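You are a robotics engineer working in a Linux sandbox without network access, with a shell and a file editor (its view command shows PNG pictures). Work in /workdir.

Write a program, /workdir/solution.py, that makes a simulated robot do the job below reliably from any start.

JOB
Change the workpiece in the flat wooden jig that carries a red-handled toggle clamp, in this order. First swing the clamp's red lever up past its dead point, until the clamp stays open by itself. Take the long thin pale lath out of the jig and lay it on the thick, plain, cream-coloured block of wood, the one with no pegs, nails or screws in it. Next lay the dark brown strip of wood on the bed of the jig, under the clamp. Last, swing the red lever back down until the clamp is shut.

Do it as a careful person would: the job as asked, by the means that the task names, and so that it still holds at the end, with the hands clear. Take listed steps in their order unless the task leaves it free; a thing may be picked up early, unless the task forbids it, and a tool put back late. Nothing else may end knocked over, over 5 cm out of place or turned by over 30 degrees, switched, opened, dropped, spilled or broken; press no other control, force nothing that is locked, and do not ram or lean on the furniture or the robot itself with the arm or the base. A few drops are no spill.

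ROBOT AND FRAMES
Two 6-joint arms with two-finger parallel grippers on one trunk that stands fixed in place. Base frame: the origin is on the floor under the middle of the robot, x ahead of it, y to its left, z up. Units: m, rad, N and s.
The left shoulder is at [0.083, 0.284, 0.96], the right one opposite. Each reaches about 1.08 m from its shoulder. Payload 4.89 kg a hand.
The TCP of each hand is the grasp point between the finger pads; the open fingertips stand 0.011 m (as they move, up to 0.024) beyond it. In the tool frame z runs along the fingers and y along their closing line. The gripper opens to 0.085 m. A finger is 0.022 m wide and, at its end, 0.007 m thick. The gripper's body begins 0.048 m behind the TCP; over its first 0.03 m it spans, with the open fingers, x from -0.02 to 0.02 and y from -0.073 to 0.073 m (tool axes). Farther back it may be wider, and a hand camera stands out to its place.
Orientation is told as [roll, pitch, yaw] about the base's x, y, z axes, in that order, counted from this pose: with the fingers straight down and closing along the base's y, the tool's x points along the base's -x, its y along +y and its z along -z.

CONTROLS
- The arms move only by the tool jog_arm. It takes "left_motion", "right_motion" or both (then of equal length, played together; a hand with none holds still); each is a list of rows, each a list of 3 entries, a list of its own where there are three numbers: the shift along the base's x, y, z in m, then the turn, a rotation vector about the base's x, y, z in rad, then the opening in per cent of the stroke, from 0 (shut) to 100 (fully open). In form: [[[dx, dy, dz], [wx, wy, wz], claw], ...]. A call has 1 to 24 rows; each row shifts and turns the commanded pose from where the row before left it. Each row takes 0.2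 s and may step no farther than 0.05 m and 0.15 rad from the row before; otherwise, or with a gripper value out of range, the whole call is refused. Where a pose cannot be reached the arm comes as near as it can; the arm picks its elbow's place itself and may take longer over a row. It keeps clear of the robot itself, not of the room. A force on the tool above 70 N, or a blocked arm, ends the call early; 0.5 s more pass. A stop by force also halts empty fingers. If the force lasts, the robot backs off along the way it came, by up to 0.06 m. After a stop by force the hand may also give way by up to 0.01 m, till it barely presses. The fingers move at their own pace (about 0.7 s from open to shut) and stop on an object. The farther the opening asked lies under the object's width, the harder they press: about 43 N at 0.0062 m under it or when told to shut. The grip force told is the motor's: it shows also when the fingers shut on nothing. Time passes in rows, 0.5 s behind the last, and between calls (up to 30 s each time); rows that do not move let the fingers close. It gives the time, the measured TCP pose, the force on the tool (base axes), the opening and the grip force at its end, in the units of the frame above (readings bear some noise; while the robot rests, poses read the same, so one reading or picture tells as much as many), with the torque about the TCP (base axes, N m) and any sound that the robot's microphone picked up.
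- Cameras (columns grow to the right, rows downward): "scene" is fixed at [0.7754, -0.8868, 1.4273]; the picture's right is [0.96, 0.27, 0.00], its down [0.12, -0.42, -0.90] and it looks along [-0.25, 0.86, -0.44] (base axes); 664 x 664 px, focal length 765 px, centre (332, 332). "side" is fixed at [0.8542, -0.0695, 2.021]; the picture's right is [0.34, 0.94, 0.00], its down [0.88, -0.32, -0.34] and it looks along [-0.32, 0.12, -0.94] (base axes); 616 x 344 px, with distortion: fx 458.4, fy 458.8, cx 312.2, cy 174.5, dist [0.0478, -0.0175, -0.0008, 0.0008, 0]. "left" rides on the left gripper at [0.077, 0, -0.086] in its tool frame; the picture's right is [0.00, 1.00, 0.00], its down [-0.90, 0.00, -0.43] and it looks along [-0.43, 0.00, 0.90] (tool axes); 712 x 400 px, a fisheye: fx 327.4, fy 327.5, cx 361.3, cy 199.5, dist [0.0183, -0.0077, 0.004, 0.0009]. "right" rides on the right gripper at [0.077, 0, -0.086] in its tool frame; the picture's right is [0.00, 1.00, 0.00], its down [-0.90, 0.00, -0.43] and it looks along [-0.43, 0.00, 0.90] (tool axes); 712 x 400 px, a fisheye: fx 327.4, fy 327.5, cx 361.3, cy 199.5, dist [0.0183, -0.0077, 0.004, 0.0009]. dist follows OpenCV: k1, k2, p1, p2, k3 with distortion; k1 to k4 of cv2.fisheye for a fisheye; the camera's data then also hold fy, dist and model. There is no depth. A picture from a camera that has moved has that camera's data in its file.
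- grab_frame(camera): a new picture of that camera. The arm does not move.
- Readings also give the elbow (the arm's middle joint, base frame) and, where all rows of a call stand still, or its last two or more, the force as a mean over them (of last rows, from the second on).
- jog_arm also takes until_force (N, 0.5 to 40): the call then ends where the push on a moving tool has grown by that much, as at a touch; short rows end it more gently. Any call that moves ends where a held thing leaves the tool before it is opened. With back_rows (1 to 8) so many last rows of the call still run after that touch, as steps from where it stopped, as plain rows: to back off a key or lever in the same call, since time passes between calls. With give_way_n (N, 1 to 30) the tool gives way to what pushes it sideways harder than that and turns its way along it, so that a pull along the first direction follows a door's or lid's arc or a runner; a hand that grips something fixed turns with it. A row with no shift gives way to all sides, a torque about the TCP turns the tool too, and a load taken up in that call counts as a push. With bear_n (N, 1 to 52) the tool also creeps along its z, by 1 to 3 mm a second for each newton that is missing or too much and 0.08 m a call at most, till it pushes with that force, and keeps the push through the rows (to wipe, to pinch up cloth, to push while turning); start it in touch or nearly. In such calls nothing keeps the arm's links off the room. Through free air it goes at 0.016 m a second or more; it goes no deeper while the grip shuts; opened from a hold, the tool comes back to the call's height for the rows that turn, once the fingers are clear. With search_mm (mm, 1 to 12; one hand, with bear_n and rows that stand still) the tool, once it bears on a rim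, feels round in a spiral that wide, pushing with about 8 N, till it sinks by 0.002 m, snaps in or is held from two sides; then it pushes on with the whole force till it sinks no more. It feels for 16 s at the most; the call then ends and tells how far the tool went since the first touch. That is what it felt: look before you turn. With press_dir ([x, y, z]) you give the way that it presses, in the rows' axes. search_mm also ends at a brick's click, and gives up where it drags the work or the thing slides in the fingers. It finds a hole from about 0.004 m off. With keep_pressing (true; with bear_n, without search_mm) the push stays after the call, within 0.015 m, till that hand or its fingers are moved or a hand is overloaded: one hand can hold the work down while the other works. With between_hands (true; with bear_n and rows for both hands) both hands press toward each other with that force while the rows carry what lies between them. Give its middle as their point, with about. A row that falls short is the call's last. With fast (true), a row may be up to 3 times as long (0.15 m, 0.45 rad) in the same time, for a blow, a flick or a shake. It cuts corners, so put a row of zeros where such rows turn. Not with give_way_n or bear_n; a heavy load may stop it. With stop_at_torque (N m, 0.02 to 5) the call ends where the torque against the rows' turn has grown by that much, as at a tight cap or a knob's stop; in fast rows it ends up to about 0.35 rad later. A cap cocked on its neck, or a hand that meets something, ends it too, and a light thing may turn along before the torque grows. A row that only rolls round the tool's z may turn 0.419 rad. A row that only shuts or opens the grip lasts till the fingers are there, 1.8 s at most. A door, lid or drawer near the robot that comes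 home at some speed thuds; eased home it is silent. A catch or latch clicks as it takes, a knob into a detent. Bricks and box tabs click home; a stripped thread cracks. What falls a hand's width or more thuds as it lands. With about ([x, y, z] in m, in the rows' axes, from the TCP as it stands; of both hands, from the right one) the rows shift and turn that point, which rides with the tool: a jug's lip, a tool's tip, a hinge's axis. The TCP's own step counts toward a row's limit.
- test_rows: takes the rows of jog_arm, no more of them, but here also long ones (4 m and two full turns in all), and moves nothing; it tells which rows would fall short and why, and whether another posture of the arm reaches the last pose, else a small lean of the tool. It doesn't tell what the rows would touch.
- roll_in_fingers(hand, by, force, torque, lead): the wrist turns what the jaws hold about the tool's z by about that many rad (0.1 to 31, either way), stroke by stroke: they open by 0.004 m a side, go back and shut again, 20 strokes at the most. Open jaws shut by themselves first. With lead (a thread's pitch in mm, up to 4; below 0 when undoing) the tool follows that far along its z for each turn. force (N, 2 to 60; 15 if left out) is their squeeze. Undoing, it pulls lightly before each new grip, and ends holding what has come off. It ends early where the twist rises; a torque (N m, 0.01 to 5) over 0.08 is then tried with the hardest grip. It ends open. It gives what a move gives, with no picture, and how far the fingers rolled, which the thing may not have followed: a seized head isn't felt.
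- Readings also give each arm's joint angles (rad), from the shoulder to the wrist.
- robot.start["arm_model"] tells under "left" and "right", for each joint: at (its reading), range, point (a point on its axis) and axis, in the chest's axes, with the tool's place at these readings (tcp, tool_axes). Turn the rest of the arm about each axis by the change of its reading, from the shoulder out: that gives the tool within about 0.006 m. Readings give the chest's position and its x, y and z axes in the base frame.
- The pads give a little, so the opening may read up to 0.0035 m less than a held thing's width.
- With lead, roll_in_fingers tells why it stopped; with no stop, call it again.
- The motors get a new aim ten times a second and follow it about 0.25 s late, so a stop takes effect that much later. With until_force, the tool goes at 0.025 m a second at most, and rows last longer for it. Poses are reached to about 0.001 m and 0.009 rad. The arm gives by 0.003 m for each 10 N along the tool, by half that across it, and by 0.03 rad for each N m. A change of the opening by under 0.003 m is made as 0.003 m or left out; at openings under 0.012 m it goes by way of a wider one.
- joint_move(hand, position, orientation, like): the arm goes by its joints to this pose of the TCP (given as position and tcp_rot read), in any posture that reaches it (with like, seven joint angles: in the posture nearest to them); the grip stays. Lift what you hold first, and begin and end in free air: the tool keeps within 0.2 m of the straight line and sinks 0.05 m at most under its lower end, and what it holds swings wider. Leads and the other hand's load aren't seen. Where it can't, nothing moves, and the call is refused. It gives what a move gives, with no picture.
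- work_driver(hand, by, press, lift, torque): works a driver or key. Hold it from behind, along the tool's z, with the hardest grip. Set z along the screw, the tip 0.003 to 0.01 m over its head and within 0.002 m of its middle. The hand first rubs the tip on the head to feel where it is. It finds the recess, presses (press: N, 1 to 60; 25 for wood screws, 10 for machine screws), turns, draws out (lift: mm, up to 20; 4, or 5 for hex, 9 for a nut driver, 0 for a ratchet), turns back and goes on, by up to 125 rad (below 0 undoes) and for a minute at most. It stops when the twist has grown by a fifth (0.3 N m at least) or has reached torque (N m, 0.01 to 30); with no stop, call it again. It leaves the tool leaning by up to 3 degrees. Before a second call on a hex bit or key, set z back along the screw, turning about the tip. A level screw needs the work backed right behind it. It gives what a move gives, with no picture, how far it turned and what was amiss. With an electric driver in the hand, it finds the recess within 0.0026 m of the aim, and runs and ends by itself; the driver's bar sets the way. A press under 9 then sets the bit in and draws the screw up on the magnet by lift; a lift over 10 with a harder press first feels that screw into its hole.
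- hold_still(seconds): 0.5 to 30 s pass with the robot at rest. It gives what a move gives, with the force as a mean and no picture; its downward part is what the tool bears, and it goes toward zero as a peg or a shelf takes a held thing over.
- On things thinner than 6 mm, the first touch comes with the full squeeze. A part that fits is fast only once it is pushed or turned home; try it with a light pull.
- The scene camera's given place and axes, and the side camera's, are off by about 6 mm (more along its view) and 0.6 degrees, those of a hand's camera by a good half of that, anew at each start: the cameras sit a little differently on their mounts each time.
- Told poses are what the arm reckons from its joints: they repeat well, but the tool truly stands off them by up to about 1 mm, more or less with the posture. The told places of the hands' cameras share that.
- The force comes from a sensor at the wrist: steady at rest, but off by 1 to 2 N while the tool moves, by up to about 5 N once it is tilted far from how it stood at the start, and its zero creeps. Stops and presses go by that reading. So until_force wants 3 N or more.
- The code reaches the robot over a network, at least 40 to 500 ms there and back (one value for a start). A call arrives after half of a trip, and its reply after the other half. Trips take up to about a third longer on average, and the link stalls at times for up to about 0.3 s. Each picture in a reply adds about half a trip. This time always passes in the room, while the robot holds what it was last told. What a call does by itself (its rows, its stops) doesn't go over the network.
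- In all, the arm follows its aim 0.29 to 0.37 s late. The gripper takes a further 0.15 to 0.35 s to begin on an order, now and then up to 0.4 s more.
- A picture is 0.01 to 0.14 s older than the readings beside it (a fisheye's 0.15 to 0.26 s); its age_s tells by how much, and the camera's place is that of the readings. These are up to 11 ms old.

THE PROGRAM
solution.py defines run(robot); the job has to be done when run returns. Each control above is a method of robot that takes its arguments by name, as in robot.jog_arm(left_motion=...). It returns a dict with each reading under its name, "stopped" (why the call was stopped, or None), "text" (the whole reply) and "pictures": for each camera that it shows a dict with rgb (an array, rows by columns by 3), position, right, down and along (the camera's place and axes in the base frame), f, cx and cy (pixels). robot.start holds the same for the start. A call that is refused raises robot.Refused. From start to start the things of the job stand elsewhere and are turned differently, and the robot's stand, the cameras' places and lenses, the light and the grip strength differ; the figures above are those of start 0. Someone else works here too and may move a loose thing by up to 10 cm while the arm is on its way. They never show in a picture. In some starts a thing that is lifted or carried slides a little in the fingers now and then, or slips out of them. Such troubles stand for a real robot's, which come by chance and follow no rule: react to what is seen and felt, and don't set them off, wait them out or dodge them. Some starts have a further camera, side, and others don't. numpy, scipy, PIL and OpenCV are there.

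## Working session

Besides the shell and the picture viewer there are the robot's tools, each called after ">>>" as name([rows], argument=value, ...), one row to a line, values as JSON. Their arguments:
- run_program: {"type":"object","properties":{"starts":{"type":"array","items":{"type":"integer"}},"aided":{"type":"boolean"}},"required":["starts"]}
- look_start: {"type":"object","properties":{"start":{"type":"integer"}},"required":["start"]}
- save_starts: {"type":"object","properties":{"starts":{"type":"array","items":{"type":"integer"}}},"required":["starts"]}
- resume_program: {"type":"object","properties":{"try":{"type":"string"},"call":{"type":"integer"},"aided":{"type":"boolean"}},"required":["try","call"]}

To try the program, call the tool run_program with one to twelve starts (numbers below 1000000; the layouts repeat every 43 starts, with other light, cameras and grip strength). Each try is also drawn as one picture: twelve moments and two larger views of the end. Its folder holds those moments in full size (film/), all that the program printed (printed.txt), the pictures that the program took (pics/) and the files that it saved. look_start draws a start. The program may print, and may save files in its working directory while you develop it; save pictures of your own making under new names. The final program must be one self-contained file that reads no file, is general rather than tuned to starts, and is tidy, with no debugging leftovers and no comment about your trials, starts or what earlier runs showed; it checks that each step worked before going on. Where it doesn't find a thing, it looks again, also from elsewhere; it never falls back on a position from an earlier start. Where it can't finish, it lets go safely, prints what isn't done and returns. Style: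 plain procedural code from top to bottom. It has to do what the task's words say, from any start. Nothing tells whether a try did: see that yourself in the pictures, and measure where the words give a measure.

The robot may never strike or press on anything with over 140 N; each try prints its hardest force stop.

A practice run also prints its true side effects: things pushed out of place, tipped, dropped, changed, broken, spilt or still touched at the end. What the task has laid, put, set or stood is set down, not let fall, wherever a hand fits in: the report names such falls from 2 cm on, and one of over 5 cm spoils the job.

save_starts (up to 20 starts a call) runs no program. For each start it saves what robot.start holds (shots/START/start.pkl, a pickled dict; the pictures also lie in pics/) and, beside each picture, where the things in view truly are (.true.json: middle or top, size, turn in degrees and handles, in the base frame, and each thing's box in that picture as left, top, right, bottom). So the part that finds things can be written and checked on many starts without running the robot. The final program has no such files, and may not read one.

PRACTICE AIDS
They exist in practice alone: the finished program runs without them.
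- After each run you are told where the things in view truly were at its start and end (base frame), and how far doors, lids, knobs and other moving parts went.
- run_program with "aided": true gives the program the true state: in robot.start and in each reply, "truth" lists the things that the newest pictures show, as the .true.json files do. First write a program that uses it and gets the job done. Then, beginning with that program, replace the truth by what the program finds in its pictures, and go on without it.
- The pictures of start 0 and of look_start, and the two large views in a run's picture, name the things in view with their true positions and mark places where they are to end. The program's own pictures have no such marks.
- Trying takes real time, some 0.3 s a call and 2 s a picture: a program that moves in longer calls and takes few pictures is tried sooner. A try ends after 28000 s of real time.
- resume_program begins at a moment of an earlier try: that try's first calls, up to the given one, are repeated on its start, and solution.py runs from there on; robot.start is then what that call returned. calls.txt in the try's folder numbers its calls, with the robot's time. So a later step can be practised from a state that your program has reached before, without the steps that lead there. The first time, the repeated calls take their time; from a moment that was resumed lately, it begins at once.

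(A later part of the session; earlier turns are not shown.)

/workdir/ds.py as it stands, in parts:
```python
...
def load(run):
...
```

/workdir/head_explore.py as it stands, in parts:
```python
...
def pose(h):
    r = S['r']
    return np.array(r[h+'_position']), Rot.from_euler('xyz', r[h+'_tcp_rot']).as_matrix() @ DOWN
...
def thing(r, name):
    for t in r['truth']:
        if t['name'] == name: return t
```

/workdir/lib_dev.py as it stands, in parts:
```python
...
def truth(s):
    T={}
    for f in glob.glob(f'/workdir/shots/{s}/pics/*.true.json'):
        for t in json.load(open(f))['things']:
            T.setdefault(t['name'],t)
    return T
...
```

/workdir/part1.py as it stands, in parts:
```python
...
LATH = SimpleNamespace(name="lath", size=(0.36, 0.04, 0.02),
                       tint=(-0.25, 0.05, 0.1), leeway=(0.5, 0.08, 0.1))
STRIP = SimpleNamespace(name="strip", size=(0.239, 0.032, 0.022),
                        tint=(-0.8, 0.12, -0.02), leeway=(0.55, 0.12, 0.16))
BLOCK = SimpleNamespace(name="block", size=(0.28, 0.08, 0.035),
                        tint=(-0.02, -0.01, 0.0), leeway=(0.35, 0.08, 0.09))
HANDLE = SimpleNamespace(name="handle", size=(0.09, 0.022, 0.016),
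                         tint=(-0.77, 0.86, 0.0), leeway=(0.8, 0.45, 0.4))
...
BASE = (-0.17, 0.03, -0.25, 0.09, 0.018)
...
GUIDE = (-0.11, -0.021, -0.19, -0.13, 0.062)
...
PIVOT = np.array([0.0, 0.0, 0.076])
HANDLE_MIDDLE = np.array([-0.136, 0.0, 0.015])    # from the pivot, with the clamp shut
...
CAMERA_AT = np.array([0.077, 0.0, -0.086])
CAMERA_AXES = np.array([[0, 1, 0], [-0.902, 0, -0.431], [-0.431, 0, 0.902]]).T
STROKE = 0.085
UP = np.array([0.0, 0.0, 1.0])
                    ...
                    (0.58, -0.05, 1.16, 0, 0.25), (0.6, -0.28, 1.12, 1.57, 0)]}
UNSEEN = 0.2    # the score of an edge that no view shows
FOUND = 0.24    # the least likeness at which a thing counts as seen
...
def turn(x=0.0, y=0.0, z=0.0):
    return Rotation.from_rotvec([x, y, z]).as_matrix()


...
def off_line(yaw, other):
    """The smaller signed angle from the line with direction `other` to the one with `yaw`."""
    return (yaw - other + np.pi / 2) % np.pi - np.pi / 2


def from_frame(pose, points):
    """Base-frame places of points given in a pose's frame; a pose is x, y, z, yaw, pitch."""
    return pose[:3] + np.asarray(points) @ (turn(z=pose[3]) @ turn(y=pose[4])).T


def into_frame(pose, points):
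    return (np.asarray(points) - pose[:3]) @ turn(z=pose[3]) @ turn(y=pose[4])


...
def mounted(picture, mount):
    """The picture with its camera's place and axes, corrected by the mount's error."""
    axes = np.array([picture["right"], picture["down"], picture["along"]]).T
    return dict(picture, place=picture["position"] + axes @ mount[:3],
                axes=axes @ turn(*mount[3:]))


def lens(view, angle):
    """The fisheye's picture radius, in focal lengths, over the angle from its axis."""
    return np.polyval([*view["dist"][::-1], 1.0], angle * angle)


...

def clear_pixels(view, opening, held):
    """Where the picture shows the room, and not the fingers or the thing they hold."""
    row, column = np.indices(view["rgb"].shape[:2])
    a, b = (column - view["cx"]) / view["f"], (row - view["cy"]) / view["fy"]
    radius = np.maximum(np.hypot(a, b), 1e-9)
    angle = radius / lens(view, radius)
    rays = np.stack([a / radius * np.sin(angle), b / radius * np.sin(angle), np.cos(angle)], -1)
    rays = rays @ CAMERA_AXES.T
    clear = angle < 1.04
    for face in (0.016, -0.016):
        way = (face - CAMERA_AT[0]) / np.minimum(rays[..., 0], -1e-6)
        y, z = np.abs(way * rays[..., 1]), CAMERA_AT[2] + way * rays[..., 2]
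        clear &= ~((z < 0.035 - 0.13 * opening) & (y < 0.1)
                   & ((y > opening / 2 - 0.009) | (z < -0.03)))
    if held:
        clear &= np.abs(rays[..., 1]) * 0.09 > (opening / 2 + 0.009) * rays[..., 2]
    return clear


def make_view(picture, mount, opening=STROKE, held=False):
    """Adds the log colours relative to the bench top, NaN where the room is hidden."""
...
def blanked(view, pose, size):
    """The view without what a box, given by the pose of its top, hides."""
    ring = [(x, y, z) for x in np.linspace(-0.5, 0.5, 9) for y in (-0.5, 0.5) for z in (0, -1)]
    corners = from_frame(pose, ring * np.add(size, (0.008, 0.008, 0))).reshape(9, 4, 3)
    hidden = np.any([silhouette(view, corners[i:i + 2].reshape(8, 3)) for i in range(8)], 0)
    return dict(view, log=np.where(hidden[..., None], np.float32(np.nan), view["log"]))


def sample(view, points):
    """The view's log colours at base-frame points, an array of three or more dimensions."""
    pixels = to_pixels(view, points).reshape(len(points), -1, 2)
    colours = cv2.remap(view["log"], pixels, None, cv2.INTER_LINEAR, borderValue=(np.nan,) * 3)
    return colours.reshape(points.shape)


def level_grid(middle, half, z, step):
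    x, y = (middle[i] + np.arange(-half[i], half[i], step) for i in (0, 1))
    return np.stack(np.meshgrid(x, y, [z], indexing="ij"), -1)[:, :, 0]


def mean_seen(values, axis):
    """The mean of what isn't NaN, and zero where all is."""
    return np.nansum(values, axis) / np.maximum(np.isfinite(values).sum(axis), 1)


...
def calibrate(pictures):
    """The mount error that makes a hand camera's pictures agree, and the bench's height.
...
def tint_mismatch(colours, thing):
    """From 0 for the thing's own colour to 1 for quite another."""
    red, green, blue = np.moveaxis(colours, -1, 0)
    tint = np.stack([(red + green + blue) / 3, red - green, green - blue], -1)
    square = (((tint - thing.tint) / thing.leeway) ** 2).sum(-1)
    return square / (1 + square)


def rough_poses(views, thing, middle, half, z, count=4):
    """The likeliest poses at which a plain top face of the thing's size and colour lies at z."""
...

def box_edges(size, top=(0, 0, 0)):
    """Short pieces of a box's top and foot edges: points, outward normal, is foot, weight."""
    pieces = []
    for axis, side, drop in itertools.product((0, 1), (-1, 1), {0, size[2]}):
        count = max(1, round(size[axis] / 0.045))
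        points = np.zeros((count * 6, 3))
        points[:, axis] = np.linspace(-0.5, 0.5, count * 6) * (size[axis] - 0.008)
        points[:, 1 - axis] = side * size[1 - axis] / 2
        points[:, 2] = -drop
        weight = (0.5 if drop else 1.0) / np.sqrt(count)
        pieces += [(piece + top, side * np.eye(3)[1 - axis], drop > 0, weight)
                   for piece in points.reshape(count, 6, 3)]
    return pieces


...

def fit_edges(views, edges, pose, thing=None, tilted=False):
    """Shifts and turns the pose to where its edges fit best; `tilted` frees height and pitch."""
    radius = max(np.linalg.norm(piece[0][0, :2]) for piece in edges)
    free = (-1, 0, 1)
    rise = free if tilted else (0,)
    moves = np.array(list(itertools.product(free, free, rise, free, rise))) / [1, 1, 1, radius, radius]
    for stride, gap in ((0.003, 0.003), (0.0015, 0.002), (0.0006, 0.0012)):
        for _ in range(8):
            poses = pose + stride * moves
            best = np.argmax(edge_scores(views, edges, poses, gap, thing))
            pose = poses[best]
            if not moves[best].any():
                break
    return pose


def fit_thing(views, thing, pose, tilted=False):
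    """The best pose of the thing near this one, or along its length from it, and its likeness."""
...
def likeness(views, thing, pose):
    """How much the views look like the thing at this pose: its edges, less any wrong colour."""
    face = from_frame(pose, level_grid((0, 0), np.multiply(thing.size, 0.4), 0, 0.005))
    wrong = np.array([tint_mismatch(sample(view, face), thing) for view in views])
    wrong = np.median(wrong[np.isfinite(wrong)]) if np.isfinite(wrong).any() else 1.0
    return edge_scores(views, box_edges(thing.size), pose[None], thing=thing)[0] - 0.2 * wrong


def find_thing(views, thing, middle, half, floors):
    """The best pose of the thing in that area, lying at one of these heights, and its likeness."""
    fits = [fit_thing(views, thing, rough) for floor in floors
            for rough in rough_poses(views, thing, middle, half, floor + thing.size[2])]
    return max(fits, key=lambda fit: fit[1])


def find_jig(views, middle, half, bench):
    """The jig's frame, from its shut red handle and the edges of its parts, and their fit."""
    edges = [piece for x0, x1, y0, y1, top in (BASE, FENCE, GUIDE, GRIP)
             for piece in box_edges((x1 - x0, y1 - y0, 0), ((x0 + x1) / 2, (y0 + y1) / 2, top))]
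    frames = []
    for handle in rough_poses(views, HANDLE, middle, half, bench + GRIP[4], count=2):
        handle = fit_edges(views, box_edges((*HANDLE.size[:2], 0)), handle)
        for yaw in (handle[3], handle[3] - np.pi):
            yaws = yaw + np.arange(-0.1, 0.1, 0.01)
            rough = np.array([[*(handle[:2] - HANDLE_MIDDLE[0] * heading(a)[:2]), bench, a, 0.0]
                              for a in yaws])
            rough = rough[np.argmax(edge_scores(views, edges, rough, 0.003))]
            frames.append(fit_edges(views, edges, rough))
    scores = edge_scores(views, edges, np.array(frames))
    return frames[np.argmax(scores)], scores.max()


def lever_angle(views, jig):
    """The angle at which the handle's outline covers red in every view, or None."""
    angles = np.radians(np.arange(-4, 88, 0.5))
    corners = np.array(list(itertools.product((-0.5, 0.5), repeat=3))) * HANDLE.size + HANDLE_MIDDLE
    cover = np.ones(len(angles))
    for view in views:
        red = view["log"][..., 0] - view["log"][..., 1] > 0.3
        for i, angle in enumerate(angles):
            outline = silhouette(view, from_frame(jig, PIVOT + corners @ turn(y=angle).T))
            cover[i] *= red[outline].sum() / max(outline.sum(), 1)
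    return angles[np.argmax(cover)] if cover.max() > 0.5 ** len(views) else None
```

```bash
cd /workdir && cat > t10.py <<'E'
from ds import *
exec(open('part1.py').read())
import sys,time,pickle
runs=['005_start2']+['006_start%d'%s for s in (1,4,5,6,8,9,10,11)]
T={'lath':LATH,'block':BLOCK,'strip':STRIP}
def err(p,t):
    d=into_frame(t,p[:3]); return d[0],d[1],d[2],off_line(p[3],t[3])
def guide(jig):
    x0,x1,y0,y1,top=GUIDE
    return np.r_[from_frame(jig,((x0+x1)/2,(y0+y1)/2,top)),jig[3:]],(x1-x0,y1-y0,0.012)
def raw(views,thing,pose,gap=0.0012):
    edges=box_edges(thing.size)
    points, normals, foot, weight = map(np.array, zip(*edges))
    side=np.round(normals[:,0]+2*normals[:,1]).astype(int)
    R=Rotation.from_euler("ZY", pose[3:]).as_matrix().T
    pts=points@R+pose[:3]; nn=(normals@R)[:,None]
    S=[];I=[];O=[];B=[]
    for v in views:
        st=np.linalg.norm((sample(v,pts+gap*nn)-sample(v,pts-gap*nn)).mean(1),axis=-1)
        back=(((v['place']-pts)*nn).sum(-1)[:,0]<0)
        st[foot&back]=np.nan
        S.append(st); I.append(sample(v,pts-0.005*nn).mean(1)); O.append(sample(v,pts+0.005*nn).mean(1));B.append(back)
    face=from_frame(pose,level_grid((0,0),np.multiply(thing.size,0.4),0,0.004))
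    return dict(S=np.array(S),I=np.array(I),O=np.array(O),B=np.array(B),foot=foot,side=side,w=weight,face=np.array([sample(v,face) for v in views]))
pool=[]
for run in runs:
    P,info=load(run); jig=info['jig']; seen=set()
    for i,p in enumerate(P):
        for nt in p['notes']:
            if not nt.startswith('locate'): continue
            n=nt.split()[1]; t=T[n]; tr=p['truth'][n]
            key=(n,tuple(tr.round(3)),tuple(p['truth']['lath'].round(3)) if n=='block' else 0)
            if key in seen or p['truth'][n+'_tilt']: continue
            seen.add(key)
            views=[blanked(make_view(q,info['mount'][q['hand']]),*guide(jig)) for q in P[i-1:i+1]]
            if np.linalg.norm(views[0]['place'][:2]-tr[:2])>0.2: continue
            if n=='block': views=[blanked(v,p['truth']['lath'],LATH.size) for v in views]
            floors=[jig[2]]
            if n!='block':
                floors.append(jig[2]+0.018)
                if n=='lath' and tr[1]<-0.1: floors.append(jig[2]+0.035)
            E=box_edges(t.size)
            tr2=tr.copy(); tr2[2]=jig[2]+round(tr[2]-0.88,3)
            good=fit_edges(views,E,tr2,t)
            c=[fit_thing(views,t,r)[0] for f in floors for r in rough_poses(views,t,tr,(.13,.13),f+t.size[2],6)]
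            c+=[fit_edges(views,E,np.r_[from_frame(good,(d,0,0)),good[3:]],t) for d in (-.11,-.06,-.03,.03,.06,.11)]
            def under(q):
                x,y,_=into_frame(jig,q[:3])
                if BASE[0]<x<BASE[1] and BASE[2]<y<BASE[3]: return 0.018
                if n!='block' and np.all(np.abs(into_frame(p['truth']['block'],q[:3])[:2])<(.14,.04)): return 0.035
                return 0
            bad=[q for q in c if not np.all(np.abs(err(q,tr))<(0.012,0.006,0.005,0.04)) and abs(under(q)+jig[2]+t.size[2]-q[2])<.004]
            kind=n+('%.0f'%(tr[2]*1000))+('L' if n=='block' and p['truth']['lath'][2]>.93 else '')
            pool.append((run,kind,n,raw(views,t,good),[(np.round(err(q,tr),3),raw(views,t,q)) for q in bad]))
pickle.dump(pool,open('pool.pkl','wb'))
E
time python t10.py
cat > t11.py <<'E'
import pickle,warnings
warnings.simplefilter('ignore')
exec(open('part1.py').read())
T={'lath':LATH,'block':BLOCK,'strip':STRIP}
pool=pickle.load(open('pool.pkl','rb'))
def score(r,t,k=0.15,eps=None,endw=1,unseen=0.2,colw=0.2,pw=2,q=50,sidegm=False,footw=0.5):
    s=r['S']/(r['S']+k)*np.where(r['foot'],0.8,1-tint_mismatch(r['I'],t)**pw)
    seen=np.isfinite(s).any(0); s=np.where(seen,mean_seen(s,0),unseen)
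    w=r['w']*(seen|~r['foot'])*np.where(np.abs(r['side'])==1,endw,1)*np.where(r['foot'],footw*2,1)
    if sidegm:
        v=[(s*w)[r['side']==a].sum()/w[r['side']==a].sum() for a in (-1,1,-2,2)]
        e=np.exp(np.average(np.log(np.array(v)+.01),weights=[endw,endw,2,2]))
    elif eps is None: e=(s*w).sum()/w.sum()
    else: e=np.exp((np.log(s+eps)*w).sum()/w.sum())-eps
    wr=tint_mismatch(r['face'],t); wr=wr[np.isfinite(wr)]
    return e-colw*((np.percentile(wr,q) if q else wr.mean()) if len(wr) else 1)
def ev(**kw):
    res={}
    for run,kind,n,g,bad in pool:
        res.setdefault(kind,[]).append((score(g,T[n],**kw),max([score(b,T[n],**kw) for _,b in bad],default=0)))
    print(kw); print('   '+' | '.join('%s g%.2f b%.2f m%.2f'%(k,np.min(v,0)[0],np.max(v,0)[1],min(a-b for a,b in v)) for k,v in sorted(res.items())))
if __name__=='__main__':
    ev(); ev(endw=2.5); ev(eps=0.02); ev(eps=0.02,endw=2.5); ev(sidegm=True,endw=1); ev(sidegm=True,endw=2);ev(eps=0.02,endw=2.5,q=0); ev(eps=0.02,endw=2.5,q=80); ev(eps=0.02,endw=2.5,k=0.08,q=0);  ev(eps=0.02,endw=2.5,pw=1,q=0); ev(eps=0.02,endw=2.5,unseen=0.3,q=0)
E
python t11.py
```

```text
{}
   block914 g0.46 b0.42 m0.09 | block914L g0.27 b0.39 m-0.02 | lath918 g0.39 b0.43 m-0.01 | lath935 g0.37 b0.39 m0.08 | strip902 g0.62 b0.52 m0.10 | strip920 g0.41 b0.37 m0.06
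{'endw': 2.5}
   block914 g0.44 b0.37 m0.16 | block914L g0.22 b0.38 m-0.13 | lath918 g0.37 b0.40 m0.01 | lath935 g0.34 b0.31 m0.12 | strip902 g0.58 b0.42 m0.17 | strip920 g0.43 b0.33 m0.12
{'eps': 0.02}
   block914 g0.40 b0.30 m0.14 | block914L g0.24 b0.34 m-0.02 | lath918 g0.34 b0.36 m0.02 | lath935 g0.35 b0.33 m0.12 | strip902 g0.55 b0.44 m0.14 | strip920 g0.35 b0.33 m0.05
{'eps': 0.02, 'endw': 2.5}
   block914 g0.38 b0.30 m0.19 | block914L g0.18 b0.31 m-0.09 | lath918 g0.34 b0.34 m0.06 | lath935 g0.31 b0.25 m0.16 | strip902 g0.50 b0.34 m0.20 | strip920 g0.35 b0.29 m0.08
{'sidegm': True, 'endw': 1}
   block914 g0.38 b0.33 m0.12 | block914L g0.26 b0.36 m-0.03 | lath918 g0.39 b0.40 m0.05 | lath935 g0.35 b0.29 m0.13 | strip902 g0.56 b0.42 m0.18 | strip920 g0.37 b0.35 m0.05
{'sidegm': True, 'endw': 2}
   block914 g0.38 b0.28 m0.15 | block914L g0.21 b0.34 m-0.09 | lath918 g0.37 b0.37 m0.07 | lath935 g0.31 b0.23 m0.15 | strip902 g0.52 b0.34 m0.21 | strip920 g0.38 b0.32 m0.08
{'eps': 0.02, 'endw': 2.5, 'q': 0}
   block914 g0.38 b0.28 m0.19 | block914L g0.20 b0.31 m-0.07 | lath918 g0.33 b0.34 m0.06 | lath935 g0.32 b0.25 m0.16 | strip902 g0.49 b0.32 m0.20 | strip920 g0.34 b0.28 m0.09
{'eps': 0.02, 'endw': 2.5, 'q': 80}
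   block914 g0.35 b0.25 m0.19 | block914L g0.16 b0.29 m-0.08 | lath918 g0.30 b0.32 m0.07 | lath935 g0.29 b0.22 m0.16 | strip902 g0.47 b0.30 m0.20 | strip920 g0.29 b0.27 m0.09
{'eps': 0.02, 'endw': 2.5, 'k': 0.08, 'q': 0}
   block914 g0.43 b0.39 m0.19 | block914L g0.23 b0.40 m-0.12 | lath918 g0.42 b0.40 m0.05 | lath935 g0.45 b0.36 m0.20 | strip902 g0.52 b0.44 m0.18 | strip920 g0.37 b0.36 m0.05
{'eps': 0.02, 'endw': 2.5, 'pw': 1, 'q': 0}
   block914 g0.34 b0.22 m0.17 | block914L g0.17 b0.27 m-0.05 | lath918 g0.29 b0.28 m0.08 | lath935 g0.25 b0.19 m0.14 | strip902 g0.47 b0.31 m0.19 | strip920 g0.31 b0.23 m0.12
{'eps': 0.02, 'endw': 2.5, 'unseen': 0.3, 'q': 0}
   block914 g0.43 b0.28 m0.20 | block914L g0.27 b0.33 m-0.02 | lath918 g0.36 b0.39 m0.06 | lath935 g0.32 b0.25 m0.16 | strip902 g0.56 b0.37 m0.22 | strip920 g0.40 b0.31 m0.14
real	1m45.522s
user	1m40.874s
sys	0m1.032s
```

```bash
cd /workdir && cat > t12.py <<'E'
import pickle,warnings,itertools
warnings.simplefilter('ignore')
exec(open('part1.py').read())
T={'lath':LATH,'block':BLOCK,'strip':STRIP}
pool=pickle.load(open('pool.pkl','rb'))
def score(r,t,k=0.15,eps=0.02,endw=2.5,unseen=0.25,colw=0.2,pw=1,far=0,footw=0.5,chroma=0,agg='mean',footc=0.8):
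    S=r['S']
    D=r['I']-r['O']; F=np.linalg.norm(D,axis=-1)
    if far==1: S=np.sqrt(S*F)
    if far==2: S=np.minimum(S,1.5*F)
    s=S/(S+k)*np.where(r['foot'],footc,1-tint_mismatch(r['I'],t)**pw)
    seen=np.isfinite(s).any(0); s=np.where(seen,mean_seen(s,0) if agg=='mean' else np.nanmax(s,0),unseen)
    w=r['w']*(seen|~r['foot'])*np.where(np.abs(r['side'])==1,endw,1)*np.where(r['foot'],footw*2,1)
    e=np.exp((np.log(s+eps)*w).sum()/w.sum())-eps
    wr=tint_mismatch(r['face'],t); wr=wr[np.isfinite(wr)]
    return e-colw*(wr.mean() if len(wr) else 1)
def ev(**kw):
    res={}
    for run,kind,n,g,bad in pool:
        if kind.endswith('L'): bad=[b for b in bad if abs(b[0][1])<0.01 and abs(b[0][3])<0.05]
        res.setdefault(kind,[]).append((score(g,T[n],**kw),max([score(b,T[n],**kw) for _,b in bad],default=0)))
    print(kw); print('   '+' | '.join('%s g%.2f b%.2f m%.2f'%(k,np.min(v,0)[0],np.max(v,0)[1],min(a-b for a,b in v)) for k,v in sorted(res.items())))
if __name__=='__main__':
    ev(); ev(far=1); ev(far=2); ev(agg='max'); ev(footw=0.25); ev(footw=1); ev(colw=0.4); ev(colw=0); ev(pw=1.5,far=2); ev(k=.25); ev(eps=0.005); ev(endw=4); ev(footc=0.6)
E
python t12.py
```

```text
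{}
   block914 g0.35 b0.22 m0.18 | block914L g0.21 b0.27 m-0.01 | lath918 g0.31 b0.31 m0.08 | lath935 g0.25 b0.19 m0.14 | strip902 g0.50 b0.33 m0.20 | strip920 g0.34 b0.24 m0.15
{'far': 1}
   block914 g0.34 b0.27 m0.17 | block914L g0.20 b0.27 m-0.02 | lath918 g0.35 b0.33 m0.09 | lath935 g0.31 b0.24 m0.17 | strip902 g0.49 b0.33 m0.20 | strip920 g0.35 b0.26 m0.13
{'far': 2}
   block914 g0.32 b0.24 m0.18 | block914L g0.18 b0.26 m-0.02 | lath918 g0.30 b0.31 m0.08 | lath935 g0.25 b0.19 m0.14 | strip902 g0.48 b0.32 m0.19 | strip920 g0.34 b0.24 m0.15
{'agg': 'max'}
   block914 g0.39 b0.26 m0.18 | block914L g0.22 b0.29 m-0.02 | lath918 g0.32 b0.33 m0.06 | lath935 g0.31 b0.25 m0.13 | strip902 g0.50 b0.33 m0.20 | strip920 g0.35 b0.25 m0.16
{'footw': 0.25}
   block914 g0.34 b0.22 m0.18 | block914L g0.20 b0.27 m-0.02 | lath918 g0.30 b0.31 m0.08 | lath935 g0.25 b0.18 m0.15 | strip902 g0.49 b0.31 m0.21 | strip920 g0.33 b0.23 m0.15
{'footw': 1}
   block914 g0.35 b0.24 m0.18 | block914L g0.21 b0.27 m-0.01 | lath918 g0.31 b0.30 m0.08 | lath935 g0.26 b0.21 m0.14 | strip902 g0.52 b0.36 m0.19 | strip920 g0.36 b0.25 m0.15
{'colw': 0.4}
   block914 g0.28 b0.18 m0.19 | block914L g0.12 b0.23 m-0.02 | lath918 g0.25 b0.27 m0.08 | lath935 g0.19 b0.15 m0.15 | strip902 g0.47 b0.30 m0.21 | strip920 g0.29 b0.21 m0.15
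{'colw': 0}
   block914 g0.40 b0.27 m0.18 | block914L g0.29 b0.32 m-0.00 | lath918 g0.35 b0.34 m0.08 | lath935 g0.32 b0.24 m0.14 | strip902 g0.53 b0.36 m0.19 | strip920 g0.39 b0.27 m0.14
{'pw': 1.5, 'far': 2}
   block914 g0.38 b0.28 m0.20 | block914L g0.19 b0.28 m-0.02 | lath918 g0.33 b0.35 m0.08 | lath935 g0.30 b0.22 m0.16 | strip902 g0.50 b0.33 m0.20 | strip920 g0.36 b0.28 m0.13
{'k': 0.25}
   block914 g0.27 b0.18 m0.15 | block914L g0.17 b0.24 m-0.00 | lath918 g0.23 b0.26 m0.05 | lath935 g0.17 b0.13 m0.11 | strip902 g0.45 b0.28 m0.21 | strip920 g0.30 b0.19 m0.16
{'eps': 0.005}
   block914 g0.34 b0.22 m0.19 | block914L g0.21 b0.27 m-0.01 | lath918 g0.30 b0.30 m0.08 | lath935 g0.25 b0.19 m0.15 | strip902 g0.50 b0.33 m0.20 | strip920 g0.34 b0.24 m0.15
{'endw': 4}
   block914 g0.35 b0.27 m0.20 | block914L g0.20 b0.25 m-0.02 | lath918 g0.30 b0.29 m0.10 | lath935 g0.24 b0.15 m0.16 | strip902 g0.48 b0.29 m0.22 | strip920 g0.35 b0.22 m0.18
{'footc': 0.6}
   block914 g0.33 b0.22 m0.16 | block914L g0.20 b0.26 m-0.01 | lath918 g0.29 b0.29 m0.08 | lath935 g0.24 b0.18 m0.14 | strip902 g0.48 b0.32 m0.19 | strip920 g0.33 b0.24 m0.14
```

```bash
cd /workdir && python - <<'E'
s=open('part1.py').read()
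a=s.index('def box_edges'); b=s.index('def fit_edges')
s=s[:a]+'''def box_edges(size, top=(0, 0, 0), ends=3.0):
    """Short pieces of a box's top and foot edges: points, outward normal, is foot, weight."""
    pieces = []
    for axis, side, drop in itertools.product((0, 1), (-1, 1), {0, size[2]}):
        count = max(1, round(size[axis] / 0.045))
        points = np.zeros((count * 6, 3))
        points[:, axis] = np.linspace(-0.5, 0.5, count * 6) * (size[axis] - 0.008)
        points[:, 1 - axis] = side * size[1 - axis] / 2
        points[:, 2] = -drop
        weight = (0.5 if drop else 1.0) * (ends if axis else 1.0) / np.sqrt(count)
        pieces += [(piece + top, side * np.eye(3)[1 - axis], drop > 0, weight)
                   for piece in points.reshape(count, 6, 3)]
    return pieces


def edge_steps(views, edges, poses, gap, thing):
    """For each pose and piece of edge, from 0 to 1, how clear a step of colour the views show there.

    With a thing, a top edge counts only as far as it has that thing's colour on its inside."""
    points, normals, foot, _ = map(np.array, zip(*edges))
    turns = Rotation.from_euler("ZY", poses[:, 3:]).as_matrix().transpose(0, 2, 1)
    points = points @ turns[:, None] + poses[:, None, None, :3]
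    normals = (normals @ turns)[:, :, None]
    steps = []
    for view in views:
        inside, inner, outer, outside = (sample(view, points + offset * normals).mean(2)
                                         for offset in (-0.005, -gap, gap, 0.005))
        step = np.sqrt(np.linalg.norm(outer - inner, axis=-1) * np.linalg.norm(outside - inside, axis=-1))
        step /= step + 0.15
        if thing:
            step *= np.where(foot, 0.8, 1 - tint_mismatch(inside, thing))
        step[foot & (((view["place"] - points) * normals).sum(-1)[..., 0] < 0)] = np.nan
        steps.append(step)
    return np.where(np.isfinite(steps).any(0), mean_seen(np.array(steps), 0), np.nan)


def edge_scores(views, edges, poses, gap=0.0012, thing=None):
    """For each pose, the geometric mean of its edges' steps, so that a missing edge costs much."""
    _, _, foot, weight = map(np.array, zip(*edges))
    steps = edge_steps(views, edges, poses, gap, thing)
    weight = weight * (np.isfinite(steps) | ~foot)
    return np.exp((np.log(np.nan_to_num(steps, nan=UNSEEN) + 0.02) * weight).sum(1) / weight.sum(1)) - 0.02


'''+s[b:]
s=s.replace("wrong = np.median(wrong[np.isfinite(wrong)]) if","wrong = np.nanmean(wrong) if")
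s=s.replace("UNSEEN = 0.2 ","UNSEEN = 0.25")
s=s.replace("((x0 + x1) / 2, (y0 + y1) / 2, top))]","((x0 + x1) / 2, (y0 + y1) / 2, top), 1.0)]")
open('part1.py','w').write(s)
E
cat > t13.py <<'E'
from ds import *
exec(open('part1.py').read())
import sys,time
runs=sys.argv[1:] or ['005_start2']+['006_start%d'%s for s in (1,4,5,6,8,9,10,11)]
T={'lath':LATH,'block':BLOCK,'strip':STRIP}
def guide(jig):
    x0,x1,y0,y1,top=GUIDE
    return np.r_[from_frame(jig,((x0+x1)/2,(y0+y1)/2,top)),jig[3:]],(x1-x0,y1-y0,0.012)
rng=np.random.default_rng(0)
def check(views,t,pose,use):
    E=box_edges(t.size); 
    poses=np.array([np.r_[from_frame(pose,(a,b,0)),pose[3]+c,pose[4]] for a in (-.004,-.002,0,.002,.004) for b in np.arange(-.003,.0031,.001) for c in (-.012,0,.012)])
    st=edge_steps(views,E,poses,0.0012,t if use else None)
    w=np.array([e[3] for e in E])*np.isfinite(st)
    sc=np.exp((np.log(np.nan_to_num(st,nan=1)+.02)*w).sum(1)/np.maximum(w.sum(1),1e-6))-.02
    return sc.max()
res={}
for run in runs:
    P,info=load(run); jig=info['jig']
    for i,p in enumerate(P):
        for nt in p['notes']:
            if not nt.startswith('moved'): continue
            n=nt.split()[1]; t=T[n]; tr=p['truth'][n].copy()
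            if p['truth'][n+'_tilt']: continue
            v=[blanked(make_view(p,info['mount'][p['hand']],p['opening'],p['held']),*guide(jig))]
            lat=into_frame(tr,v[0]['place'])
            if np.abs(lat[1])>0.1 or abs(lat[0])>0.22: continue
            kind=n+('_near' if v[0]['place'][2]<1.1 else '_far')+('_over' if n=='block' and abs(lat[1])<0.04 else '')
            for use in (0,1):
                g=check(v,t,tr,use); bad=[]
                for _ in range(25):
                    a=rng.uniform(0,6.28); r=rng.uniform(.02,.1)
                    q=tr+[r*np.cos(a),r*np.sin(a),0,rng.uniform(-.2,.2)*rng.integers(2),0]
                    bad.append(check(v,t,q,use))
                res.setdefault((kind,use),[]).append((g,bad))
np.set_printoptions(precision=2,suppress=True,linewidth=200)
for k,v in sorted(res.items()):
    print(k,np.sort([g for g,_ in v])[:8],'bad',np.percentile([b for _,b in v],[50,80,90,95,99]))
E
time python t13.py
```

```text
('block_near', 0) [0.7  0.71 0.74 0.74 0.75 0.76 0.77 0.79] bad [0.34 0.5  0.98 0.98 0.98]
('block_near', 1) [0.56 0.6  0.62 0.63 0.67 0.67 0.69 0.69] bad [0.18 0.36 0.98 0.98 0.98]
('block_near_over', 0) [0.87 0.98 0.98 0.98 0.98 0.98 0.98 0.98] bad [0.67 0.9  0.98 0.98 0.98]
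('block_near_over', 1) [0.8  0.98 0.98 0.98 0.98 0.98 0.98 0.98] bad [0.17 0.98 0.98 0.98 0.98]
('lath_far', 0) [0.56 0.56 0.58 0.58 0.61 0.62 0.62 0.64] bad [0.36 0.49 0.55 0.6  0.66]
('lath_far', 1) [0.33 0.38 0.41 0.42 0.43 0.43 0.45 0.45] bad [0.19 0.27 0.31 0.39 0.47]
('lath_near', 0) [0.8  0.81 0.82 0.86 0.98 0.98 0.98 0.98] bad [0.47 0.8  0.98 0.98 0.98]
('lath_near', 1) [0.4  0.4  0.46 0.5  0.98 0.98 0.98 0.98] bad [0.27 0.98 0.98 0.98 0.98]
('strip_far', 0) [0.7  0.77 0.77 0.78 0.79 0.79 0.79 0.79] bad [0.34 0.44 0.5  0.55 0.66]
('strip_far', 1) [0.54 0.6  0.6  0.62 0.64 0.64 0.64 0.64] bad [0.14 0.22 0.26 0.3  0.36]
('strip_near', 0) [0.71 0.75 0.76 0.79 0.8  0.81 0.82 0.82] bad [0.42 0.54 0.62 0.69 0.83]
('strip_near', 1) [0.32 0.34 0.36 0.45 0.53 0.58 0.59 0.66] bad [0.16 0.25 0.31 0.4  0.68]
real	0m48.697s
user	0m46.736s
sys	0m0.183s
```

```bash
cd /workdir && for s in 1 4 5 6 8 9 10 11; do echo "== $s"; grep -E '^[0-9]+ [0-9.]+ l n(23|24) c0' runs/006_start$s/log.txt | cut -c1-150| sed -n '1p;$p'; done; grep -n -B5 -A3 -E '^[0-9]+ [0-9.]+ l n23 c0' runs/006_start4/log.txt | cut -c1-170
python - <<'E'
from lib_dev import *
import numpy as np
from scipy.spatial import cKDTree
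def rect(c,yaw,L,W):
    a=np.radians(yaw); u=np.array([np.cos(a),np.sin(a)]); v=np.array([-u[1],u[0]])
    return np.array([np.array(c[:2])+x*u+y*v for x in np.linspace(-L/2,L/2,60) for y in np.linspace(-W/2,W/2,8)])
out=[]
for s in range(32):
    T=truth(s)
    try: lv,m,w=T['toggle clamp lever'],T['maple rail'],T['walnut offcut']
    except KeyError: continue
    P=np.array([lv['centre'][0]+0.114,lv['centre'][1]])
    d=cKDTree(rect(m['centre'],m['yaw'],.36,.04)).query(rect(w['centre'],w['yaw'],.239,.032))[0].min()
    out.append('%d m(%.3f %.2f %d) w(%.3f %.2f %d) d%.3f'%(s,*(np.array(m['centre'][:2])-P),m['yaw']%180,*(np.array(w['centre'][:2])-P),w['yaw']%180,d))
print(' | '.join(out))
E
```

```text
== 1
28 69.4 l n23 c0  p[0.8514, 0.1497, 1.1064] r[0.009, -0.665, 0.0] F[-30.3, -1.0, -14.8] T[0.19, 0.65, 0.15] o0.0218 g41  
122 263.3 l n23 c0  p[0.7277, 0.1499, 0.988] r[-0.004, -0.747, 0.0] F[19.6, -5.7, 30.8] T[0.28, -0.61, 0.07] o0.0218 g40  
== 4
28 72.3 l n23 c0  p[0.8007, 0.1988, 1.1046] r[0.004, -0.66, -0.002] F[-32.6, -0.8, -12.1] T[-0.16, 0.54, -0.08] o0.0221 g33  
98 231.9 l n23 c0  p[0.6775, 0.199, 0.9873] r[-0.007, -0.749, 0.002] F[18.8, -7.3, 29.3] T[-0.11, -0.64, -0.37] o0.0221 g33  
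== 5
28 73.0 l n23 c0  p[0.8054, 0.0496, 1.1126] r[0.005, -0.689, -0.002] F[-23.1, 2.2, -12.3] T[-0.06, 0.39, 0.17] o0.0220 g33  
152 319.0 l n23 c0  p[0.6756, 0.0499, 0.9838] r[-0.007, -0.733, 0.002] F[10.1, -4.0, 21.8] T[0.15, -0.65, -0.12] o0.0220 g33  
== 6
28 68.1 l n23 c0  p[0.801, 0.1498, 1.1072] r[0.0, -0.665, 0.0] F[-33.1, 0.7, -13.2] T[0.08, 0.72, 0.21] o0.0220 g33  
125 265.2 l n23 c0  p[0.678, 0.1498, 0.9864] r[-0.002, -0.751, 0.002] F[18.0, -4.9, 30.0] T[0.23, -0.75, -0.2] o0.0220 g33  
== 8
28 65.6 l n23 c0  p[0.7515, 0.1999, 1.107] r[0.009, -0.665, 0.001] F[-36.7, 2.7, -20.1] T[0.16, 1.11, 0.02] o0.0220 g42  
96 197.6 l n23 c0  p[0.629, 0.2, 0.9882] r[-0.002, -0.756, 0.0] F[24.2, -4.0, 37.0] T[-0.07, -0.65, 0.13] o0.0220 g42  
== 9
28 70.4 l n23 c0  p[0.8577, 0.0994, 1.1105] r[0.006, -0.679, 0.0] F[-19.6, 5.2, -6.7] T[0.31, 0.58, 0.09] o0.0220 g28  
96 214.0 l n23 c0  p[0.726, 0.0993, 0.9833] r[0.007, -0.724, 0.0] F[7.9, 3.8, 21.4] T[0.22, -0.23, -0.01] o0.0220 g28  
== 10
28 69.0 l n23 c0  p[0.8065, 0.1001, 1.1109] r[0.0, -0.675, 0.0] F[-21.6, 5.1, -10.6] T[0.22, 0.72, 0.35] o0.0220 g25  
144 298.4 l n23 c0  p[0.6767, 0.1001, 0.9834] r[-0.004, -0.742, 0.002] F[12.7, 0.5, 23.1] T[0.42, -0.26, -0.01] o0.0220 g25  
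== 11
28 69.5 l n23 c0  p[0.7519, 0.0989, 1.1056] r[0.007, -0.656, -0.002] F[-33.4, 9.2, -22.6] T[-0.05, 1.17, 0.05] o0.0220 g45  
218 440.1 l n23 c0  p[0.6309, 0.0989, 0.99] r[-0.005, -0.749, 0.0] F[24.8, 1.1, 35.5] T[-0.02, -0.57, -0.41] o0.0220 g45  
31-23 57.6 r n14 c100  p[0.3807, -0.4499, 1.2203] r[0.002, -0.003, 0.002] F[0.1, 0.3, 0.0] T[-0.04, 0.02, -0.01] o0.0851 g0  
32-24 60.7 l n11 c56  p[0.5759, 0.1995, 1.0888] r[0.002, -0.694, 0.0] F[0.1, 0.6, -0.1] T[-0.07, 0.01, -0.03] o0.0485 g0  
33-25 62.2 l n3 c56  p[0.6429, 0.2, 1.0091] r[0.0, -0.703, 0.002] F[-0.7, 0.6, 0.2] T[-0.06, -0.07, -0.03] o0.0485 g0  
34-26 65.1 l n10 c56 {'until_force': 10} p[0.6738, 0.2, 0.9751] r[-0.002, -0.705, 0.004] F[-0.4, 1.4, 0.0] T[-0.18, -0.06, -0.09] o0.0485 g0  
35-27 66.8 l n1 c0  p[0.6738, 0.1988, 0.9753] r[-0.002, -0.705, 0.002] F[0.3, -3.0, 0.2] T[0.11, 0.02, 0.0] o0.0221 g32  
36:28 72.3 l n23 c0  p[0.8007, 0.1988, 1.1046] r[0.004, -0.66, -0.002] F[-32.6, -0.8, -12.1] T[-0.16, 0.54, -0.08] o0.0221 g33  
37-29 74.8 l n1 c56  p[0.8108, 0.2013, 1.1103] r[0.0, -0.696, 0.0] F[-0.2, 0.5, -0.4] T[-0.07, -0.09, -0.03] o0.0488 g0  
38-30 77.1 l n7 c56  p[0.7147, 0.2011, 1.2251] r[0.0, -0.698, 0.0] F[0.3, 0.5, -0.5] T[-0.04, -0.02, -0.02] o0.0488 g0  
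39-31 80.6 l n13 c100  p[0.7059, 0.3008, 1.2494] r[0.002, -0.496, -1.201] F[0.4, -0.1, -0.8] T[-0.02, 0.0, -0.02] o0.0851 g0  
--
122-  # locate strip [0.7412 0.1276 0.9202 1.5740 0.0000] 0.406 [0.7418 0.1270 0.9190 1.5890 -0.0300] 0.407
123-94 220.2 l n9 c56  p[0.7151, 0.2004, 1.2251] r[-0.002, -0.7, 0.004] F[-0.1, 0.6, -0.3] T[-0.05, -0.05, -0.03] o0.0479 g0  
124-95 221.7 l n3 c56  p[0.7822, 0.1992, 1.1454] r[0.007, -0.702, -0.002] F[-0.2, 0.2, -0.3] T[-0.01, -0.07, 0.01] o0.0479 g0  
125-96 224.6 l n10 c56 {'until_force': 10} p[0.8117, 0.2003, 1.1097] r[-0.004, -0.705, 0.005] F[0.1, 0.8, -1.1] T[-0.08, -0.1, -0.04] o0.0479 g0  
126-97 226.4 l n1 c0  p[0.8114, 0.1986, 1.11] r[0.0, -0.7, -0.002] F[-0.2, -4.4, -0.5] T[0.06, -0.02, 0.19] o0.0221 g33  
127:98 231.9 l n23 c0  p[0.6775, 0.199, 0.9873] r[-0.007, -0.749, 0.002] F[18.8, -7.3, 29.3] T[-0.11, -0.64, -0.37] o0.0221 g33  
128-99 233.6 l n1 c56  p[0.6719, 0.2019, 0.9707] r[0.005, -0.7, 0.012] F[0.0, 0.9, -0.6] T[-0.1, -0.06, -0.05] o0.0475 g0  
129-100 235.9 l n7 c56  p[0.5753, 0.2006, 1.0852] r[0.003, -0.7, 0.014] F[1.0, 0.5, -1.6] T[-0.03, -0.05, -0.01] o0.0475 g0  
130-101 239.4 l n13 c100  p[0.7063, 0.3012, 1.2492] r[-0.003, -0.497, -1.199] F[0.8, 0.9, -0.4] T[-0.11, 0.08, -0.08] o0.0851 g0  
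0 m(-0.256 -0.48 86) w(-0.151 0.20 176) d0.486 | 1 m(-0.256 -0.49 81) w(-0.215 0.17 9) d0.451 | 2 m(-0.257 -0.34 91) w(-0.162 0.16 5) d0.298 | 3 m(-0.255 -0.42 91) w(-0.255 0.29 87) d0.412 | 4 m(-0.258 -0.45 83) w(-0.046 0.16 179) d0.416 | 5 m(-0.255 -0.42 91) w(-0.246 0.28 80) d0.399 | 6 m(-0.230 -0.35 93) w(-0.228 0.15 90) d0.196 | 7 m(-0.255 -0.42 91) w(-0.274 0.03 93) d0.154 | 8 m(-0.255 -0.42 91) w(-0.239 0.11 91) d0.234 | 9 m(-0.255 -0.42 91) w(-0.238 -0.08 67) d0.048 | 10 m(-0.255 -0.42 91) w(-0.286 0.18 92) d0.296 | 11 m(-0.255 -0.42 91) w(-0.275 -0.03 84) d0.094 | 12 m(-0.214 -0.34 89) w(-0.277 0.06 89) d0.101 | 13 m(-0.239 -0.23 83) w(-0.220 0.10 68) d0.032 | 14 m(-0.255 -0.42 91) w(-0.169 0.16 178) d0.389 | 15 m(-0.255 -0.42 91) w(-0.279 0.33 93) d0.447 | 16 m(-0.255 -0.42 91) w(-0.238 0.02 117) d0.155 | 17 m(-0.255 -0.42 91) w(-0.243 0.05 81) d0.166 | 18 m(-0.255 -0.42 91) w(-0.228 -0.04 105) d0.087 | 19 m(-0.255 -0.42 91) w(-0.229 -0.04 86) d0.083 | 20 m(-0.255 -0.42 91) w(-0.237 0.08 107) d0.198 | 21 m(-0.255 -0.42 91) w(-0.212 0.09 90) d0.207 | 22 m(-0.255 -0.42 91) w(-0.079 0.18 8) d0.391 | 23 m(-0.244 -0.38 95) w(-0.194 -0.00 85) d0.084 | 24 m(-0.239 -0.37 88) w(-0.037 0.19 166) d0.394 | 25 m(-0.253 -0.38 91) w(-0.250 0.26 98) d0.333 | 26 m(-0.255 -0.42 91) w(-0.265 0.11 78) d0.232 | 27 m(-0.257 -0.38 97) w(-0.262 0.07 87) d0.151 | 28 m(-0.255 -0.42 91) w(-0.134 0.17 175) d0.403 | 29 m(-0.258 -0.47 87) w(-0.260 0.04 99) d0.208 | 30 m(-0.255 -0.42 91) w(-0.203 0.02 83) d0.146 | 31 m(-0.258 -0.35 83) w(-0.265 0.24 98) d0.287
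```

```bash
cd /workdir && python - <<'E'
s=open('part1.py').read()
a=s.index('def clear_pixels'); b=s.index('def sample(')
s=s[:a]+'''def pixel_rays(view):
    """Each pixel's line of sight in the camera's axes."""
    row, column = np.indices(view["rgb"].shape[:2], np.float32)
    a, b = (column - view["cx"]) / view["f"], (row - view["cy"]) / view["fy"]
    radius = np.maximum(np.hypot(a, b), 1e-9)
    angle = radius / lens(view, radius)
    return np.stack([a / radius * np.sin(angle), b / radius * np.sin(angle), np.cos(angle)], -1)


def clear_pixels(rays, opening, held):
    """Where the picture shows the room, and not the fingers or the thing they hold."""
    clear = rays[..., 2] > 0.5
    rays = rays @ CAMERA_AXES.T
    for face in (0.016, -0.016):
        way = (face - CAMERA_AT[0]) / np.minimum(rays[..., 0], -1e-6)
        y, z = np.abs(way * rays[..., 1]), CAMERA_AT[2] + way * rays[..., 2]
        clear &= ~((z < 0.035 - 0.13 * opening) & (y < 0.1)
                   & ((y > opening / 2 - 0.009) | (z < -0.03)))
    if held:
        clear &= np.abs(rays[..., 1]) * 0.09 > (opening / 2 + 0.009) * rays[..., 2]
    return clear


def make_view(picture, mount, opening=STROKE, held=False):
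    """Adds the log colours relative to the lit bench top, NaN where the room is hidden."""
    view = mounted(picture, mount)
    rays = pixel_rays(view)
    clear = clear_pixels(rays, opening, held)
    log = np.log(cv2.GaussianBlur(picture["rgb"].astype(np.float32), (0, 0), 0.7) + 8)
    wood = clear & (log[..., 0] > log[..., 1]) & (log[..., 1] > log[..., 2] + 0.08)
    wood = log[wood if wood.any() else clear]
    log -= np.median(wood[wood.sum(1) >= np.percentile(wood.sum(1), 55)], axis=0)
    log[~clear] = np.nan
    return dict(view, log=log, rays=rays @ view["axes"].T)


def hits(place, rays, pose, size):
    """Which rays from that place meet a box; its pose is that of the middle of its top face."""
    start = into_frame(pose, place) + size[2] / 2 * UP
    rays = into_frame(pose, rays + pose[:3]) + 1e-9
    a, b = ((side * np.array(size) / 2 - start) / rays for side in (-1, 1))
    return np.maximum(a, b).min(-1) > np.maximum(np.minimum(a, b).max(-1), 0)


def blanked(view, pose, size):
    """The view without what a box hides."""
    hidden = hits(view["place"], view["rays"], pose, np.add(size, (0.008, 0.008, 0)))
    return dict(view, log=np.where(hidden[..., None], np.float32(np.nan), view["log"]))


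def without_guide(view, jig):
    x0, x1, y0, y1, top = GUIDE
    return blanked(view, np.r_[from_frame(jig, ((x0 + x1) / 2, (y0 + y1) / 2, top)), jig[3:]],
                   (x1 - x0, y1 - y0, 0.012))


'''+s[b:]
a=s.index('def lever_angle')
s=s[:a]+'''def lever_angle(view, jig):
    """The angle at which the handle's outline covers the most red, or None if it covers little."""
    angles = np.radians(np.arange(-4, 88, 0.5))
    red = view["log"][::3, ::3, 0] - view["log"][::3, ::3, 1] > 0.3
    cover = []
    for angle in angles:
        top = from_frame(jig, PIVOT + turn(y=angle) @ (HANDLE_MIDDLE + HANDLE.size[2] / 2 * UP))
        outline = hits(view["place"], view["rays"][::3, ::3], np.r_[top, jig[3], angle], HANDLE.size)
        cover.append(red[outline].sum() / max(outline.sum(), 1))
    return angles[np.argmax(cover)] if max(cover) > 0.5 else None
'''
a=s.index('def find_thing'); b=s.index('def find_jig')
s=s[:a]+'''def candidates(views, thing, middle, half, floors):
    """Fits of the thing, lying at one of these heights with its middle in that area."""
    return [fit_thing(views, thing, rough) for floor in floors
            for rough in rough_poses(views, thing, middle, half, floor + thing.size[2])]


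def best_fit(fits):
    return max(fits, key=lambda fit: fit[1])


def outline_shows(view, thing, pose):
    """How clearly the view shows the thing's edges, as far as it can see them, right at this pose."""
    edges = box_edges(thing.size)
    poses = np.array([np.r_[from_frame(pose, (x, y, 0)), pose[3] + yaw, pose[4]]
                      for x in np.linspace(-0.004, 0.004, 5) for y in np.linspace(-0.003, 0.003, 7)
                      for yaw in (-0.012, 0, 0.012)])
    steps = np.sqrt(edge_steps([view], edges, poses, 0.0012, thing)
                    * edge_steps([view], edges, poses, 0.0012, None))
    weight = np.isfinite(steps) * [edge[3] for edge in edges]
    return np.exp(np.nansum(np.log(steps + 0.02) * weight, 1) / np.maximum(weight.sum(1), 1e-6)).max()


'''+s[b:]
open('part1.py','w').write(s)
t=open('t13.py').read()
a=t.index('def check'); b=t.index('res={}')
t=t[:a]+'def check(v,t,pose,use): return outline_shows(v[0],t,pose)\n'+t[b:]
t=t.replace("blanked(make_view(p,info['mount'][p['hand']],p['opening'],p['held']),*guide(jig))","without_guide(make_view(p,info['mount'][p['hand']],p['opening'],p['held']),jig)").replace("for use in (0,1)","for use in (0,)")
t=t.replace("np.percentile([b for _,b in v],[50,80,90,95,99])","np.percentile([x for _,b in v for x in b if x<0.99],[50,80,90,95,99])")
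open('t13.py','w').write(t)
E
time python t13.py
cat > t14.py <<'E'
from ds import *
exec(open('part1.py').read())
import time
for run in ['006_start%d'%s for s in (1,4,5,6,8,9,10,11)]:
    P,info=load(run); jig=info['jig']; o=[]
    for p in P:
        for nt in p['notes']:
            if nt.startswith('lever'):
                t=time.time(); a=lever_angle(make_view(p,info['mount']['left']),jig); o.append('%s/%.1f'%(nt[6:],np.degrees(a)))
    t0=time.time()
    L=[make_view(p,info['mount']['left']) for p in P[:5]]; R=[make_view(p,info['mount']['right']) for p in P[5:10]]
    j,s=find_jig(L,np.array([0.68,0.15]),(0.15,0.25),jig[2]); tr=P[9]['truth']
    o.append('jig %s %.2f'%(np.round((j-jig)[[0,1,3]],4),s))
    for n,th,V in(('block',BLOCK,L+R),('strip',STRIP,L)):
        f=candidates(V,th,np.array([0.65,0.05]),(0.25,0.6),[jig[2]]); b=best_fit(f)
        o.append('%s %s %.2f /%.2f'%(n,np.round((b[0]-tr[n])[:2],3),b[1],max([x[1] for x in f if np.linalg.norm(x[0][:2]-b[0][:2])>.05],default=0)))
    b=fit_thing([without_guide(v,j) for v in L],LATH,np.r_[from_frame(j,(-.085,-.08,.038)),j[3]+np.pi/2,0])
    o.append('lath %s %.2f'%(np.round((b[0]-tr['lath'])[:2],3),b[1]))
    c=calibrate(P[:5]); o.append('cal %.4f'%c[1])
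    print(run,' | '.join(o),'%.1f'%(time.time()-t0),flush=True)
E
python t14.py
```

```text
('block_near', 0) [0.67 0.68 0.71 0.72 0.73 0.73 0.73 0.74] bad [0.24 0.33 0.4  0.52 0.74]
('block_near_over', 0) [0.86 1.   1.   1.   1.   1.   1.   1.  ] bad [0.28 0.37 0.43 0.51 0.92]
('lath_far', 0) [0.45 0.49 0.5  0.52 0.52 0.53 0.55 0.56] bad [0.28 0.39 0.43 0.46 0.56]
('lath_near', 0) [0.59 0.59 0.63 0.67 1.   1.   1.   1.  ] bad [0.32 0.4  0.5  0.59 0.68]
('strip_far', 0) [0.67 0.68 0.72 0.72 0.73 0.73 0.73 0.73] bad [0.24 0.32 0.37 0.4  0.49]
('strip_near', 0) [0.51 0.52 0.56 0.61 0.69 0.7  0.71 0.71] bad [0.28 0.37 0.44 0.52 0.81]
006_start1 80.000/79.5 | -1.000/-1.0 | jig [-0.0009  0.      0.003 ] 0.53 | block [-0.002 -0.   ] 0.39 /0.00 | strip [-0.004 -0.002] 0.64 /0.00 | lath [-0.002  0.002] 0.26 | cal 0.8802 8.1
006_start4 79.500/80.0 | -1.500/-1.5 | jig [-0.0003  0.0001  0.001 ] 0.60 | block [-0.002  0.001] 0.59 /0.00 | strip [-0.002 -0.002] 0.48 /0.00 | lath [-0.001 -0.001] 0.39 | cal 0.8804 8.0
006_start5 78.500/78.5 | -1.500/-1.0 | jig [-0.0016 -0.0032 -0.0342] 0.50 | block [-0.001 -0.   ] 0.40 /0.00 | strip [-0.001 -0.001] 0.59 /0.00 | lath [-0.002  0.001] 0.33 | cal 0.8799 7.8
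006_start6 79.500/79.0 | -2.000/-0.5 | jig [-0.0006  0.0007  0.004 ] 0.56 | block [-0.001 -0.001] 0.56 /0.00 | strip [-0.001 -0.001] 0.68 /0.00 | lath [-0.002  0.   ] 0.33 | cal 0.8804 7.8
006_start8 80.000/80.5 | -2.000/-1.0 | jig [0.     0.     0.0002] 0.64 | block [-0.002  0.001] 0.54 /0.00 | strip [-0. -0.] 0.66 /0.00 | lath [-0.001 -0.001] 0.35 | cal 0.8798 7.4
006_start9 79.500/79.5 | -1.500/-0.5 | jig [-0.      0.0009  0.0012] 0.50 | block [ 0.001 -0.001] 0.45 /0.00 | strip [-0.    -0.001] 0.63 /0.00 | lath [-0.    -0.001] 0.31 | cal 0.8811 7.8
006_start10 79.000/79.5 | -1.500/-0.5 | jig [-0.     -0.0001  0.0012] 0.53 | block [ 0.    -0.001] 0.51 /0.00 | strip [ 0. -0.] 0.65 /0.00 | lath [-0. -0.] 0.36 | cal 0.8808 7.6
006_start11 80.000/79.5 | -1.500/-0.5 | jig [ 0.     -0.0005 -0.0003] 0.60 | block [0.001 0.   ] 0.45 /0.00 | strip [ 0.001 -0.001] 0.50 /0.00 | lath [ 0.001 -0.001] 0.34 | cal 0.8806 7.4
real	0m46.075s
user	0m43.535s
sys	0m0.608s
```

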